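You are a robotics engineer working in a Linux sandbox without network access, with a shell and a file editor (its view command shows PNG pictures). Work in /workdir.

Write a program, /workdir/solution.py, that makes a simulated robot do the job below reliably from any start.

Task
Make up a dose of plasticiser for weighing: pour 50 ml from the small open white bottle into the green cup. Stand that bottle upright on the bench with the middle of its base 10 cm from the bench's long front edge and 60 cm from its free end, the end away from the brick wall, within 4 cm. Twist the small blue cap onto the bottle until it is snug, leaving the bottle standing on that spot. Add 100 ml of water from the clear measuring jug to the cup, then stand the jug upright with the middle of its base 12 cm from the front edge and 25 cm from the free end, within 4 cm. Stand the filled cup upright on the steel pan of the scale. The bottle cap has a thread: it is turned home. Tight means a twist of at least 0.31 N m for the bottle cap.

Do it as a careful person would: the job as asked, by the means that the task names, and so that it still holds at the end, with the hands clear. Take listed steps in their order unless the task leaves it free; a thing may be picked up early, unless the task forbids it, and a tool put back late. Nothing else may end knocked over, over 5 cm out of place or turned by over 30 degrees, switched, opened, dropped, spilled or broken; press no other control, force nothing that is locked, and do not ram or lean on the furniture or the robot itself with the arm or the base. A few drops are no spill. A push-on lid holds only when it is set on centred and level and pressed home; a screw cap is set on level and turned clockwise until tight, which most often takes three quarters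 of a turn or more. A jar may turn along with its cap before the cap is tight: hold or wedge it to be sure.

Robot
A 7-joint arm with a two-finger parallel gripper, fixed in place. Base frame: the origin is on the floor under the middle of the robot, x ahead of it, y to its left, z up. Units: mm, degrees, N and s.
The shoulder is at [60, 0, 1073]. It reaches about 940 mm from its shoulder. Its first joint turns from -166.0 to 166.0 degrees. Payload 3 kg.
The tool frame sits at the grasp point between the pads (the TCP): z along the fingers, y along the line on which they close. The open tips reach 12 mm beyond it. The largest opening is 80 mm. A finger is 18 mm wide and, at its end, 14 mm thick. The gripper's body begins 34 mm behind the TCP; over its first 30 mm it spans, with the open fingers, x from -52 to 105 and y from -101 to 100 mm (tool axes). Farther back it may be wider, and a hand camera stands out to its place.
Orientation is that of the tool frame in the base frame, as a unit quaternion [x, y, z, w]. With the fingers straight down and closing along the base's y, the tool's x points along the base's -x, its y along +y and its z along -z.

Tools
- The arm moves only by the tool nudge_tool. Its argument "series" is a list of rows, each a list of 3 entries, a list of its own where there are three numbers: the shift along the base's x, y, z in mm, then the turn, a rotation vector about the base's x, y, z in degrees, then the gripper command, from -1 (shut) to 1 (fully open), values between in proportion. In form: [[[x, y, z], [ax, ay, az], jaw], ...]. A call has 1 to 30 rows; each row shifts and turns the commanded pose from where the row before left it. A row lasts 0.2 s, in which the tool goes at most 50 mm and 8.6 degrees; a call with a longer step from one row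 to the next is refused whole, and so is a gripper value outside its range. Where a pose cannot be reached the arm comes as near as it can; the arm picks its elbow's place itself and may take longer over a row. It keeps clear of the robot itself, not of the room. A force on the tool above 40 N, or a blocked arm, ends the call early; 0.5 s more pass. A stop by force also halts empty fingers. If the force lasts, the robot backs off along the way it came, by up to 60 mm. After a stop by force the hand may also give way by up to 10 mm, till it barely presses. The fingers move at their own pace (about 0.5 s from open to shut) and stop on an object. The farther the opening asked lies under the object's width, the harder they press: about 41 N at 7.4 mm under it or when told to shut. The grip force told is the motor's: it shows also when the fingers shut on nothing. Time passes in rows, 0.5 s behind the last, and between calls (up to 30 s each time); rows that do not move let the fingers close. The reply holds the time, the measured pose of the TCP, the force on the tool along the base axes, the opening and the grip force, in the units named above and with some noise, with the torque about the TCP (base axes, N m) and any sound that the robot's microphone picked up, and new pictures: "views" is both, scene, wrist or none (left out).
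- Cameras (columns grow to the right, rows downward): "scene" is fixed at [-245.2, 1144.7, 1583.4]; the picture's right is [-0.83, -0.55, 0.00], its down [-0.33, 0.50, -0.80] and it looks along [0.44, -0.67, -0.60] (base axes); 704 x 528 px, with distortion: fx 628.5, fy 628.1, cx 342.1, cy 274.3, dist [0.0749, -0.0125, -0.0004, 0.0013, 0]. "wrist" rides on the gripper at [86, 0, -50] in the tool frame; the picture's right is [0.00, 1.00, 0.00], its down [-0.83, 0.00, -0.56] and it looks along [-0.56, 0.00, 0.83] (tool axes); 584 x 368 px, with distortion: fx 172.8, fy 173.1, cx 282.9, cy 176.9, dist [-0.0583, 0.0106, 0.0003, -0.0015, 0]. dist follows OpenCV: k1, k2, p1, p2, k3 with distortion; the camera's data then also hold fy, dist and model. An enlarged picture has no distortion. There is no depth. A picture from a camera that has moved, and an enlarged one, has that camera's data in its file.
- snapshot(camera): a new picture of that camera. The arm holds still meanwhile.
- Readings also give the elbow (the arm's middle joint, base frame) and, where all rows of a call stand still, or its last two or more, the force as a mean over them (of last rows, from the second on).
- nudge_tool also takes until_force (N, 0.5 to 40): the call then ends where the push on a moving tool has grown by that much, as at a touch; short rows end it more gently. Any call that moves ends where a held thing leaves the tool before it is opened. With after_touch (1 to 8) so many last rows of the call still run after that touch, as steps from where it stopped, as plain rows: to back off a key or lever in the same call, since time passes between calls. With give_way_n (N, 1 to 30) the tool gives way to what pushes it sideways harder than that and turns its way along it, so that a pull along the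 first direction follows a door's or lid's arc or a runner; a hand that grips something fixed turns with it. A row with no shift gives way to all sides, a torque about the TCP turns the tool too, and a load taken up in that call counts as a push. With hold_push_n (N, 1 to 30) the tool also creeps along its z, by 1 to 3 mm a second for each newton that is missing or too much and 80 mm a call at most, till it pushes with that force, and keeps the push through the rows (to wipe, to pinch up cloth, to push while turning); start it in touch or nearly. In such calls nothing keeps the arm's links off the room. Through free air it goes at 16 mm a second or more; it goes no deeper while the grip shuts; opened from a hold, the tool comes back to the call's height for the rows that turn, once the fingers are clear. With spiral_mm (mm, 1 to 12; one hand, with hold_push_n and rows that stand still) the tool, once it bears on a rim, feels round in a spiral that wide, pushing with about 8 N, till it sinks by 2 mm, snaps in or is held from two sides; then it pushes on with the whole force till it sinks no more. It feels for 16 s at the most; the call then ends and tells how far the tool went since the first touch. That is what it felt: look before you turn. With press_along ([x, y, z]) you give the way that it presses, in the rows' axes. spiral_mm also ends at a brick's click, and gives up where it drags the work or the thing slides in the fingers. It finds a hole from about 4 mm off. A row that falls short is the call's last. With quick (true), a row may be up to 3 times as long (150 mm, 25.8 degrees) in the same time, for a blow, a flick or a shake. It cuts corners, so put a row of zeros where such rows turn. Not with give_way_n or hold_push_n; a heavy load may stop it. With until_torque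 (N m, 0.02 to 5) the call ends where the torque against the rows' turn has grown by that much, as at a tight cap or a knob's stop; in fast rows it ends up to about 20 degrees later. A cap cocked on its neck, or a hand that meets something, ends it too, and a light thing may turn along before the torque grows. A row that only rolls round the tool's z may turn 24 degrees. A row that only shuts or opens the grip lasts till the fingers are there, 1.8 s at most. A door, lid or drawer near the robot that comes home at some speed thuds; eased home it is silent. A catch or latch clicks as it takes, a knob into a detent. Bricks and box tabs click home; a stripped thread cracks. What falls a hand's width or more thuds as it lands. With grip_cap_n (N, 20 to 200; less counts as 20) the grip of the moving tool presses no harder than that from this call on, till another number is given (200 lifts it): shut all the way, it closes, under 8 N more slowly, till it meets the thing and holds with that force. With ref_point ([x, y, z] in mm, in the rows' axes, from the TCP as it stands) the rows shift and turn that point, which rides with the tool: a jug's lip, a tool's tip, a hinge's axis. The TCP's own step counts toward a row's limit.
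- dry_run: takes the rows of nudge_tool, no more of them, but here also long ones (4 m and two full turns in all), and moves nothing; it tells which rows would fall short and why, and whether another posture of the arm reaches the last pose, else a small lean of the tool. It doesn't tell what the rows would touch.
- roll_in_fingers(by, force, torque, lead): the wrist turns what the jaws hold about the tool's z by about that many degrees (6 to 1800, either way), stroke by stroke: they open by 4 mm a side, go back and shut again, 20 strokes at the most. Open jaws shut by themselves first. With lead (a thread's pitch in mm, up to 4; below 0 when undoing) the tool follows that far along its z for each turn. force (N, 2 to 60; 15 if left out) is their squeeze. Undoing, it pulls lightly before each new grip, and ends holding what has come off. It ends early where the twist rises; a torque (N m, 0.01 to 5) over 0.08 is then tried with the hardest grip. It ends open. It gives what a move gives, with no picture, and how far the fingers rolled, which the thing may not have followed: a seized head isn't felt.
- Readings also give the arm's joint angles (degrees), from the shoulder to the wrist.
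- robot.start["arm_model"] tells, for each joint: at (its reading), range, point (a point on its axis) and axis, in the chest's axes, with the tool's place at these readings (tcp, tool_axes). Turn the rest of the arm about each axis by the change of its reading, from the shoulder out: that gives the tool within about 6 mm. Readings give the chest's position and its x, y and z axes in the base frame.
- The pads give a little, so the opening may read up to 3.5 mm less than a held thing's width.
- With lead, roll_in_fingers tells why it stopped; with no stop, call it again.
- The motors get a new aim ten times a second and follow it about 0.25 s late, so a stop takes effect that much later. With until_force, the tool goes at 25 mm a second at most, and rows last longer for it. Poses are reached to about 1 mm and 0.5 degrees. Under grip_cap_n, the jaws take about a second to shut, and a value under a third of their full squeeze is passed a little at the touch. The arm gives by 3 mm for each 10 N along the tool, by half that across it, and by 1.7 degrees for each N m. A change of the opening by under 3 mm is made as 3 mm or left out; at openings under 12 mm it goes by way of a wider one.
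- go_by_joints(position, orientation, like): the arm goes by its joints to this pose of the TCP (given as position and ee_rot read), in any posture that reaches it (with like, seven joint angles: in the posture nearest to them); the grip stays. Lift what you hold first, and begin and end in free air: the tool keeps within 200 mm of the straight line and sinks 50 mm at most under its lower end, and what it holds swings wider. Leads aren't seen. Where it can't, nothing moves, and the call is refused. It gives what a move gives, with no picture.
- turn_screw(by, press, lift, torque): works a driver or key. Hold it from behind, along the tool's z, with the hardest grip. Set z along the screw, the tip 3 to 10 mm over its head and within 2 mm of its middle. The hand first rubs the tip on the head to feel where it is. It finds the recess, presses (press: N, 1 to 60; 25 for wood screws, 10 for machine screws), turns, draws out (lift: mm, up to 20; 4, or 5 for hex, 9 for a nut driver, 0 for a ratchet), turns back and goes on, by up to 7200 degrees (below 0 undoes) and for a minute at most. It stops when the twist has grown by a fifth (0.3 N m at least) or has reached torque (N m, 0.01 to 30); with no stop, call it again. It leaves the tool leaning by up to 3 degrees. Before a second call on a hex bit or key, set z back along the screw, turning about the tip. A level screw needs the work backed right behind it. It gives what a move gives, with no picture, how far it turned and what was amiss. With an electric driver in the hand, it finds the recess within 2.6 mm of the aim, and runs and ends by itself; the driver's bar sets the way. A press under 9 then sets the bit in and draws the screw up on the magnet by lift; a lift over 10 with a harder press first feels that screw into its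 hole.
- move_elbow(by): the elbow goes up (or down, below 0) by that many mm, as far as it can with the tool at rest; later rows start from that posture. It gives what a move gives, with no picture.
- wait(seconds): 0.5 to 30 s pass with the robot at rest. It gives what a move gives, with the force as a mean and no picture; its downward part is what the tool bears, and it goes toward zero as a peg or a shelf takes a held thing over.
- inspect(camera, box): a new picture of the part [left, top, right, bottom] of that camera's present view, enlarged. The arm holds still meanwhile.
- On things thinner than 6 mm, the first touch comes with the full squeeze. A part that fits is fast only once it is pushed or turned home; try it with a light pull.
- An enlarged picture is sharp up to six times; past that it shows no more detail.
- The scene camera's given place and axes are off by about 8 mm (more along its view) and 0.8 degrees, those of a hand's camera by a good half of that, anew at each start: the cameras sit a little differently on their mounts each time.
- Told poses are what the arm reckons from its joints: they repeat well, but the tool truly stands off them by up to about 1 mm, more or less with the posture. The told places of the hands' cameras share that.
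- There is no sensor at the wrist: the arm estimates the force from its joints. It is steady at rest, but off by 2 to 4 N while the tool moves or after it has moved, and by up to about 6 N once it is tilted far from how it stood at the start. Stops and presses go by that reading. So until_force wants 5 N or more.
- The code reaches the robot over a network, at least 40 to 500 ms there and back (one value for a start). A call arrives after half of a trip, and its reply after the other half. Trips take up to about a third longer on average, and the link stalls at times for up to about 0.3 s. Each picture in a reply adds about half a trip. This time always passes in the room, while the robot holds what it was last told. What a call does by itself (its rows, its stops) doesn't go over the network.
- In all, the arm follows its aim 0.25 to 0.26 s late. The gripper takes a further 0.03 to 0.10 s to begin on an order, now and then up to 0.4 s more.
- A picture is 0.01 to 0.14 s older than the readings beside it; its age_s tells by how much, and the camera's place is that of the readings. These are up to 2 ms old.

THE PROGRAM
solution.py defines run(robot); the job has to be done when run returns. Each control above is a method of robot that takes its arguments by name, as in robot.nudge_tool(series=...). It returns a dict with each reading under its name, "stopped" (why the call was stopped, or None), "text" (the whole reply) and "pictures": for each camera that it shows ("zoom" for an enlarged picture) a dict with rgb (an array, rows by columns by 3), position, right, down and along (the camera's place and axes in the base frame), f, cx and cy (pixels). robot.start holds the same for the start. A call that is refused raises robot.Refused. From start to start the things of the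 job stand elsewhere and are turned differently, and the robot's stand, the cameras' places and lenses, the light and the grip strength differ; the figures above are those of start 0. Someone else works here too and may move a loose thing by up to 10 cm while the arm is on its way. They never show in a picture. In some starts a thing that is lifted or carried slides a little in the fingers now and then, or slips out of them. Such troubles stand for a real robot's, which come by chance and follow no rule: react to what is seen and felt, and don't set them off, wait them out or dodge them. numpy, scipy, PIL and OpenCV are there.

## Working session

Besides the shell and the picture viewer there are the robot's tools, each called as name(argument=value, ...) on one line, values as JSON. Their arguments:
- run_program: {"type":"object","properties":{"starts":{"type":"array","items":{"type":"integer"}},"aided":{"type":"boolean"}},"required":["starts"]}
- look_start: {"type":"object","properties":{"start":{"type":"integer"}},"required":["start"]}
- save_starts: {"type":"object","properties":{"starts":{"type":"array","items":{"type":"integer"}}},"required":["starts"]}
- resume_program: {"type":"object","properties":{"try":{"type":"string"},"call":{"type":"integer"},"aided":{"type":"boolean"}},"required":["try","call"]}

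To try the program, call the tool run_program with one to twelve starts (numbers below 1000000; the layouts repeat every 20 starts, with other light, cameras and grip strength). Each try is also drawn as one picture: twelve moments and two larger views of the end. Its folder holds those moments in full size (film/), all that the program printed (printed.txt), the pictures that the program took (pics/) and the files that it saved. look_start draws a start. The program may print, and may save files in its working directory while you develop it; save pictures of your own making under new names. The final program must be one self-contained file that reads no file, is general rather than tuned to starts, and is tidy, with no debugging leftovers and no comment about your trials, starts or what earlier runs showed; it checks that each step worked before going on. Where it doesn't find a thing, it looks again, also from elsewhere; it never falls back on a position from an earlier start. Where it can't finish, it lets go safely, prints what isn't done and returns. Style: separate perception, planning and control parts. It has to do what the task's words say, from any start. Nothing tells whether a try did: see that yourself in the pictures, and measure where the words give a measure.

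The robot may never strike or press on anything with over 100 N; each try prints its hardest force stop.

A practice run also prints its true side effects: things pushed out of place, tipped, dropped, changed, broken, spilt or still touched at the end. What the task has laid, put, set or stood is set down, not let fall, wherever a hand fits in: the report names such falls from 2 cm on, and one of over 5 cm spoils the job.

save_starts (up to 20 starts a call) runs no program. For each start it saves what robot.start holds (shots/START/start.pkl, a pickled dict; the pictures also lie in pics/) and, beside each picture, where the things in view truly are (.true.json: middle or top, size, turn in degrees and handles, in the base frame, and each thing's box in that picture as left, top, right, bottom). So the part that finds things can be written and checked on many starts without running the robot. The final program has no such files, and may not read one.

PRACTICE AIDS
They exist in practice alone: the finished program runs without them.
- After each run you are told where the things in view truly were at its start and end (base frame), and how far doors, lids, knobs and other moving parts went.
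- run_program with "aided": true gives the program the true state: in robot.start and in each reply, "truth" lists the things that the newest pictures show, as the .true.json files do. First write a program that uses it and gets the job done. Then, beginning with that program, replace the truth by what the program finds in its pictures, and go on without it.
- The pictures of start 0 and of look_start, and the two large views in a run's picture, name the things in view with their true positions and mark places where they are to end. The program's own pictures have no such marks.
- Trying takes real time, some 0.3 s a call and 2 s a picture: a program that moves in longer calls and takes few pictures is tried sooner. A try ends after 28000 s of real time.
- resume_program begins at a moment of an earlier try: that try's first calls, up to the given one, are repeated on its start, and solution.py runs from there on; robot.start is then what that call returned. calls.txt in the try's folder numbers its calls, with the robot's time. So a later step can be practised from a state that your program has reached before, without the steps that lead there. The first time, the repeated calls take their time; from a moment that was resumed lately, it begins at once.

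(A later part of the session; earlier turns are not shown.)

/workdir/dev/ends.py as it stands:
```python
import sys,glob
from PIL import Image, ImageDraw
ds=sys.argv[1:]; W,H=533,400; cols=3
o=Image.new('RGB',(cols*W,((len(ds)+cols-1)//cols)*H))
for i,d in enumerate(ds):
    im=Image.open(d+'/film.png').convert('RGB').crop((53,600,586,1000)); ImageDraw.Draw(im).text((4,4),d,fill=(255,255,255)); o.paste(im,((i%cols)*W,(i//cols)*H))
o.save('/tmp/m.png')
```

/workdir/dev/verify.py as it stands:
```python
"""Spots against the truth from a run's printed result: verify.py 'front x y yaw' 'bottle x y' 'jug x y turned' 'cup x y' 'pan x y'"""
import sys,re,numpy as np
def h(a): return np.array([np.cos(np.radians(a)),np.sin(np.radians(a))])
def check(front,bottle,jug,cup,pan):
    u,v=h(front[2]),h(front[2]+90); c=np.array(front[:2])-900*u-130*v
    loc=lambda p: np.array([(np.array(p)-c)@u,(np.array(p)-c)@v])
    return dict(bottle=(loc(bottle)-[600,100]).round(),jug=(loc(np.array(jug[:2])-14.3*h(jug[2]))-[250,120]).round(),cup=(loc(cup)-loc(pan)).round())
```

run_program(starts=[128,129,130,133,137])

```text
start 128: the program ran to its end; ended at 561 s after 300 calls; force stops 0; side effects: none; picture: runs/054_start128/film.png
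truly, at the start (base frame, mm): plasticiser bottle middle [538.0, 420.0, 932.0], turned 27.0 degrees; mixing cup middle [280.0, 440.0, 893.0], turned 0.0 degrees; front of the bench top [700.0, 440.0, 850.0], turned 0.0 degrees; measuring jug middle [135.0, 440.0, 922.0], turned 0.0 degrees; bench scale pan top [140.0, 880.0, 955.0], turned 0.0 degrees; scrubbing brush middle [97.0, 620.0, 892.0], turned 2.0 degrees; bench scale tare button middle [200.0, 716.0, 914.0], slid to -0.0 (shut 0.0, open 2.0); masonry sponge middle [270.0, 620.0, 873.0]; bench scale middle [140.0, 860.0, 1060.0], turned 0.0 degrees; wire brush middle [-115.0, 735.0, 870.0], turned 93.0 degrees
truly, at the end (base frame, mm): plasticiser bottle middle [403.0, 414.0, 932.0], turned -159.0 degrees; mixing cup middle [141.0, 837.0, 998.0], turned 30.0 degrees; front of the bench top [700.0, 440.0, 850.0], turned 0.0 degrees; measuring jug middle [68.0, 431.0, 922.0], turned 16.0 degrees; bench scale pan top [140.0, 880.0, 955.0], turned 0.0 degrees; scrubbing brush middle [97.0, 620.0, 892.0], turned 2.0 degrees; bench scale tare button middle [200.0, 716.0, 914.0], slid to -0.0 (shut 0.0, open 2.0); masonry sponge middle [270.0, 620.0, 873.0]; bottle cap middle [403.0, 414.0, 1010.0], turned -7.0 degrees; wire brush middle [-115.0, 735.0, 870.0], turned 93.0 degrees
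truly, parts that move: bench scale tare button slides from 0 (shut) to 2 (open) mm: -0 at the start, -0 to -0 on the way, -0 at the end; power isolator turns from -90 (shut) to 0 (open) degrees: 0 at the start, 0 to 0 on the way, 0 at the end; belt direction switch turns from -40 (shut) to 40 (open) degrees: 40 at the start, 40 to 40 on the way, 40 at the end; start button slides from 0 (shut) to 5 (open) mm: -0 at the start, -0 to -0 on the way, -0 at the end; mortar pump slides from 0 (shut) to 35 (open) mm: -0 at the start, -0 to -0 on the way, -0 at the end; stop button slides from 0 (shut) to 5 (open) mm: -0 at the start, -0 to -0 on the way, -0 at the end
Done: find the bench and the things.
Done: pour the plasticiser (48 ml).
Done: stand the bottle on its spot (3 mm off).
Done: cap the bottle (0.38 N m, 5 mm off).
Done: add the water (98 ml).
Done: stand the jug on its spot (4 mm off).
Done: stand the cup on the scale (39 mm from the pan's middle).
Done: check that all is in place (bottle 5 mm off, jug 5 mm off).

start 129: the program ran to its end; ended at 705 s after 363 calls; force stops 0; side effects: none; picture: runs/054_start129/film.png
truly, at the start (base frame, mm): plasticiser bottle middle [511.0, 373.0, 932.0], turned -51.0 degrees; mixing cup middle [230.0, 400.0, 893.0], turned 0.0 degrees; front of the bench top [650.0, 390.0, 850.0], turned 0.0 degrees; measuring jug middle [85.0, 400.0, 922.0], turned 0.0 degrees; bench scale pan top [90.0, 840.0, 955.0], turned 0.0 degrees; bottle cap middle [600.0, 390.0, 858.0], turned 0.0 degrees
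truly, at the end (base frame, mm): plasticiser bottle middle [345.0, 355.0, 932.0], turned 43.0 degrees; mixing cup middle [87.0, 833.0, 998.0], turned 150.0 degrees; front of the bench top [650.0, 390.0, 850.0], turned 0.0 degrees; measuring jug middle [16.0, 375.0, 922.0], turned -6.0 degrees; scrubbing brush middle [47.0, 580.0, 892.0], turned 2.0 degrees; bottle cap middle [345.0, 355.0, 1010.0], turned -80.0 degrees; bench scale tare button middle [150.0, 676.0, 914.0], slid to -0.0 (shut 0.0, open 2.0); masonry sponge middle [220.0, 580.0, 873.0]; wire brush middle [-165.0, 695.0, 870.0], turned 93.0 degrees
truly, parts that move: bench scale tare button slides from 0 (shut) to 2 (open) mm: -0 at the start, -0 to -0 on the way, -0 at the end; mortar pump slides from 0 (shut) to 35 (open) mm: -0 at the start, -0 to -0 on the way, -0 at the end; power isolator turns from -90 (shut) to 0 (open) degrees: 0 at the start, 0 to 0 on the way, 0 at the end; start button slides from 0 (shut) to 5 (open) mm: -0 at the start, -0 to -0 on the way, -0 at the end; belt direction switch turns from -40 (shut) to 40 (open) degrees: 40 at the start, 40 to 40 on the way, 40 at the end; stop button slides from 0 (shut) to 5 (open) mm: -0 at the start, -0 to -0 on the way, -0 at the end; belt speed dial turns from -60 (shut) to 60 (open) degrees: 0 at the start, 0 to 0 on the way, 0 at the end; emergency stop slides from 0 (shut) to 8 (open) mm: 0 at the start, 0 to 0 on the way, 0 at the end
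Done: find the bench and the things.
Mishap: the level in the cup is not to be seen.
Done: pour the plasticiser (49 ml).
Done: stand the bottle on its spot (3 mm off).
Done: cap the bottle (0.38 N m, 8 mm off).
Done: add the water (100 ml).
Done: stand the jug on its spot (4 mm off).
Done: stand the cup on the scale (3 mm from the pan's middle).
Done: check that all is in place (bottle 7 mm off, jug 3 mm off).

start 130: the program ran to its end; ended at 638 s after 317 calls; force stops 0; side effects: none; picture: runs/054_start130/film.png
truly, at the start (base frame, mm): plasticiser bottle middle [584.0, 325.0, 932.0], turned 18.0 degrees; mixing cup middle [330.0, 323.0, 893.0], turned 0.0 degrees; front of the bench top [750.0, 340.0, 850.0], turned 0.0 degrees; measuring jug middle [159.0, 360.0, 922.0], turned 169.0 degrees; bench scale pan top [190.0, 763.0, 955.0], turned 0.0 degrees; masonry sponge middle [320.0, 503.0, 873.0]; mortar dropping middle [450.0, 503.0, 861.0], turned 100.0 degrees
truly, at the end (base frame, mm): plasticiser bottle middle [450.0, 309.0, 932.0], turned 102.0 degrees; mixing cup middle [189.0, 759.0, 998.0], turned 89.0 degrees; front of the bench top [750.0, 340.0, 850.0], turned 0.0 degrees; measuring jug middle [88.0, 339.0, 922.0], turned 140.0 degrees; bench scale pan top [190.0, 763.0, 955.0], turned 0.0 degrees; scrubbing brush middle [147.0, 503.0, 892.0], turned 2.0 degrees; bench scale tare button middle [250.0, 599.0, 914.0], slid to -0.0 (shut 0.0, open 2.0); masonry sponge middle [320.0, 503.0, 873.0]; bottle cap middle [450.0, 309.0, 1010.0], turned -74.0 degrees; wire brush middle [-65.0, 618.0, 870.0], turned 93.0 degrees; bench scale middle [190.0, 743.0, 1060.0], turned 0.0 degrees
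truly, parts that move: bench scale tare button slides from 0 (shut) to 2 (open) mm: -0 at the start, -0 to -0 on the way, -0 at the end; power isolator turns from -90 (shut) to 0 (open) degrees: 0 at the start, 0 to 0 on the way, 0 at the end; belt direction switch turns from -40 (shut) to 40 (open) degrees: 40 at the start, 40 to 40 on the way, 40 at the end; start button slides from 0 (shut) to 5 (open) mm: -0 at the start, -0 to -0 on the way, -0 at the end; stop button slides from 0 (shut) to 5 (open) mm: -0 at the start, -0 to -0 on the way, -0 at the end; mortar pump slides from 0 (shut) to 35 (open) mm: -0 at the start, -0 to -0 on the way, -0 at the end
Done: find the bench and the things.
Done: pour the plasticiser (48 ml).
Done: stand the bottle on its spot (2 mm off).
Done: cap the bottle (0.33 N m, 1 mm off).
Done: add the water (102 ml).
Done: stand the jug on its spot (3 mm off).
Done: stand the cup on the scale (2 mm from the pan's middle).
Done: check that all is in place (bottle 2 mm off, jug 3 mm off).

start 133: the program ran to its end; ended at 973 s after 497 calls; force stops 3, the hardest at 40 N; side effects: none; picture: runs/054_start133/film.png
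truly, at the start (base frame, mm): plasticiser bottle middle [568.0, 455.0, 932.0], turned 44.0 degrees; mixing cup middle [280.0, 440.0, 893.0], turned 0.0 degrees; front of the bench top [700.0, 440.0, 850.0], turned 0.0 degrees; measuring jug middle [138.0, 468.0, 922.0], turned -84.0 degrees; bench scale pan top [140.0, 880.0, 955.0], turned 0.0 degrees
truly, at the end (base frame, mm): plasticiser bottle middle [385.0, 412.0, 932.0], turned -73.0 degrees; mixing cup middle [135.0, 835.0, 998.0], turned 30.0 degrees; front of the bench top [700.0, 440.0, 850.0], turned 0.0 degrees; measuring jug middle [65.0, 428.0, 922.0], turned -30.0 degrees; bench scale pan top [140.0, 880.0, 955.0], turned 0.0 degrees; scrubbing brush middle [97.0, 620.0, 892.0], turned 2.0 degrees; bench scale tare button middle [200.0, 716.0, 914.0], slid to -0.0 (shut 0.0, open 2.0); bottle cap middle [385.0, 412.0, 1010.0], turned 61.0 degrees; masonry sponge middle [270.0, 620.0, 873.0]; wire brush middle [-115.0, 735.0, 870.0], turned 93.0 degrees
truly, parts that move: bench scale tare button slides from 0 (shut) to 2 (open) mm: -0 at the start, -0 to -0 on the way, -0 at the end; spray bottle trigger turns from 0 (shut) to 20 (open) degrees: -0 at the start, -0 to -0 on the way, -0 at the end; mortar pump slides from 0 (shut) to 35 (open) mm: -0 at the start, -0 to -0 on the way, -0 at the end; power isolator turns from -90 (shut) to 0 (open) degrees: 0 at the start, 0 to 0 on the way, 0 at the end; belt direction switch turns from -40 (shut) to 40 (open) degrees: 40 at the start, 40 to 40 on the way, 40 at the end; stop button slides from 0 (shut) to 5 (open) mm: -0 at the start, -0 to -0 on the way, -0 at the end; start button slides from 0 (shut) to 5 (open) mm: -0 at the start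, -0 to -0 on the way, -0 at the end; count reset button slides from 0 (shut) to 5 (open) mm: -0 at the start, -0 to -0 on the way, -0 at the end
Done: find the bench and the things.
Mishap: the bottle no longer sits as it was gripped.
Done: pour the plasticiser (50 ml).
Done: stand the bottle on its spot (1 mm off).
Done: cap the bottle (0.34 N m, 14 mm off).
Done: add the water (107 ml).
Done: stand the jug on its spot (3 mm off).
Done: stand the cup on the scale (41 mm from the pan's middle).
Done: check that all is in place (bottle 16 mm off, jug 3 mm off).

start 137: the program ran to its end; ended at 890 s after 454 calls; force stops 0; side effects: none; picture: runs/054_start137/film.png
truly, at the start (base frame, mm): plasticiser bottle middle [535.0, 461.0, 932.0], turned 48.0 degrees; mixing cup middle [280.0, 440.0, 893.0], turned 0.0 degrees; front of the bench top [700.0, 440.0, 850.0], turned 0.0 degrees; measuring jug middle [137.0, 403.0, 922.0], turned -77.0 degrees; bench scale pan top [140.0, 880.0, 955.0], turned 0.0 degrees; bottle cap middle [650.0, 430.0, 858.0], turned 0.0 degrees; mortar dropping middle [400.0, 620.0, 861.0], turned 100.0 degrees
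truly, at the end (base frame, mm): plasticiser bottle middle [397.0, 409.0, 932.0], turned 147.0 degrees; mixing cup middle [136.0, 834.0, 998.0], turned 58.0 degrees; front of the bench top [700.0, 440.0, 850.0], turned 0.0 degrees; measuring jug middle [41.0, 435.0, 922.0], turned 126.0 degrees; bench scale pan top [140.0, 880.0, 955.0], turned 0.0 degrees; scrubbing brush middle [97.0, 620.0, 892.0], turned 2.0 degrees; bottle cap middle [397.0, 409.0, 1010.0], turned -79.0 degrees; masonry sponge middle [270.0, 620.0, 873.0]; bench scale tare button middle [200.0, 716.0, 914.0], slid to -0.0 (shut 0.0, open 2.0)
truly, parts that move: bench scale tare button slides from 0 (shut) to 2 (open) mm: -0 at the start, -0 to -0 on the way, -0 at the end; mortar pump slides from 0 (shut) to 35 (open) mm: -0 at the start, -0 to -0 on the way, -0 at the end; power isolator turns from -90 (shut) to 0 (open) degrees: 0 at the start, 0 to 0 on the way, 0 at the end; belt direction switch turns from -40 (shut) to 40 (open) degrees: 40 at the start, 40 to 40 on the way, 40 at the end; start button slides from 0 (shut) to 5 (open) mm: -0 at the start, -0 to -0 on the way, -0 at the end; stop button slides from 0 (shut) to 5 (open) mm: -0 at the start, -0 to -0 on the way, -0 at the end; belt speed dial turns from -60 (shut) to 60 (open) degrees: 0 at the start, 0 to 0 on the way, 0 at the end
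Done: find the bench and the things.
Mishap: the bottle no longer sits as it was gripped.
Mishap: the bottle no longer sits as it was gripped.
Done: pour the plasticiser (52 ml).
Done: stand the bottle on its spot (2 mm off).
Done: cap the bottle (0.33 N m, 4 mm off).
Done: add the water (98 ml).
Done: stand the jug on its spot (2 mm off).
Done: stand the cup on the scale (42 mm from the pan's middle).
Done: check that all is in place (bottle 4 mm off, jug 2 mm off).
```

```bash
cd /workdir && cmp solution.py /tmp/solution_v11.py && echo same && python3 dev/ends.py runs/054_start* && cd dev && python3 -c "
from verify import check
print(128,check((700,440,0),(403,414),(68,431,16),(141,837),(140,880)))
print(129,check((650,390,0),(345,355),(16,375,-6),(87,833),(90,840)))
print(130,check((750,340,0),(450,309),(88,339,140),(189,759),(190,763)))
print(133,check((700,440,0),(385,412),(65,428,-30),(135,835),(140,880)))
print(137,check((700,440,0),(397,409),(41,435,126),(136,834),(140,880)))
"; cd ..; head -3 runs/054_start133/calls.txt; grep -n -i "stop" runs/054_start133/calls.txt | cut -c1-220 | head; grep -n -i "stop" runs/053_start125/calls.txt | cut -c1-220 | head
```

```text
same
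128 {'bottle': array([3., 4.]), 'jug': array([ 4., -3.]), 'cup': array([  1., -43.])}
129 {'bottle': array([-5., -5.]), 'jug': array([ 2., -4.]), 'cup': array([-3., -7.])}
130 {'bottle': array([ 0., -1.]), 'jug': array([-1., -0.]), 'cup': array([-1., -4.])}
133 {'bottle': array([-15.,   2.]), 'jug': array([3., 5.]), 'cup': array([ -5., -45.])}
137 {'bottle': array([-3., -1.]), 'jug': array([-1., -7.]), 'cup': array([ -4., -46.])}
1 2.8 s go_by_joints
2 3.1 s snapshot
3 3.7 s inspect
```

View /tmp/m.png

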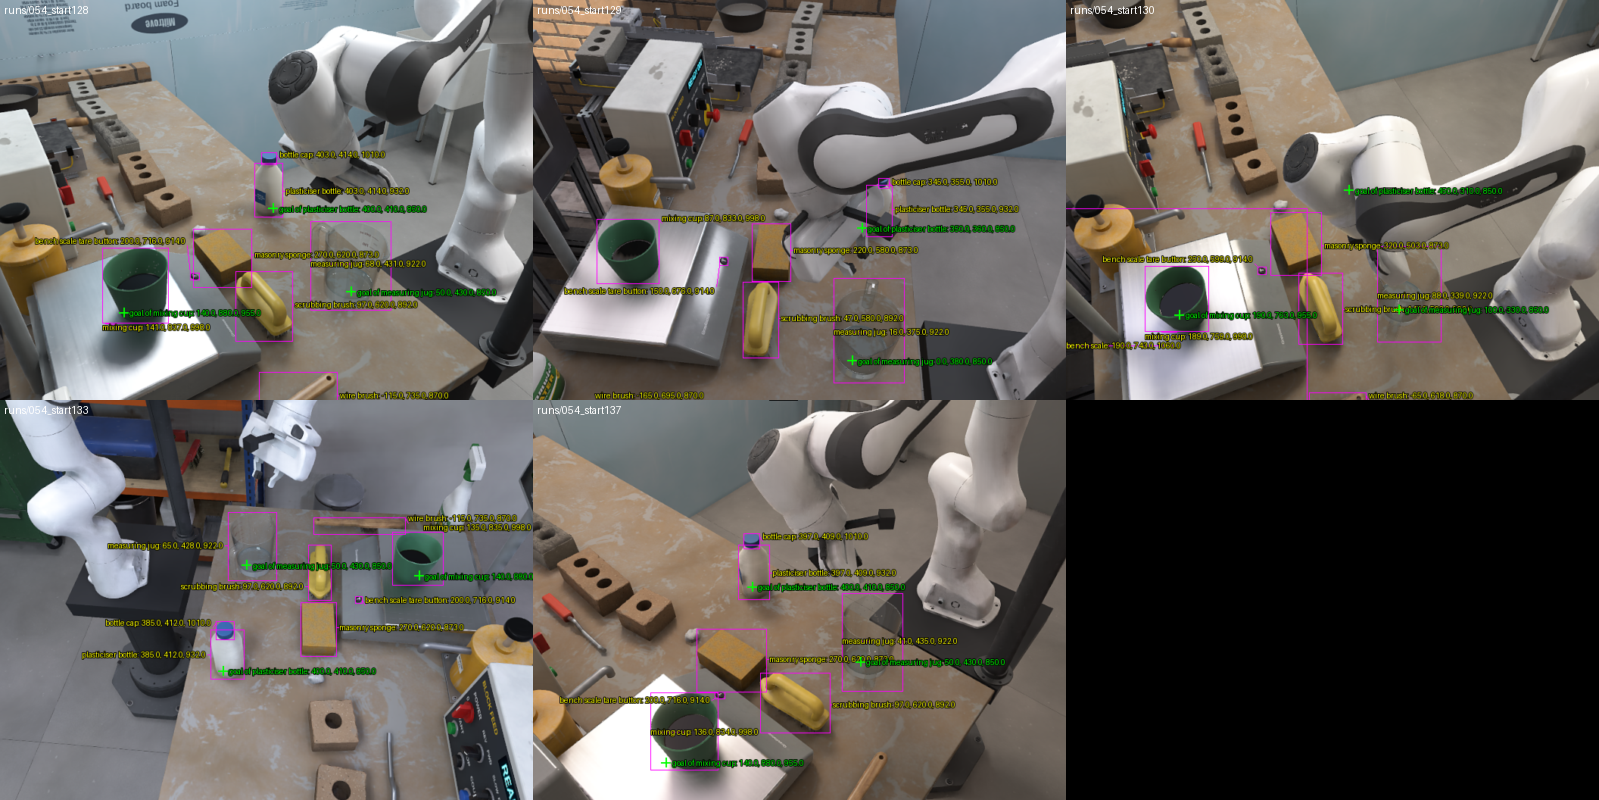

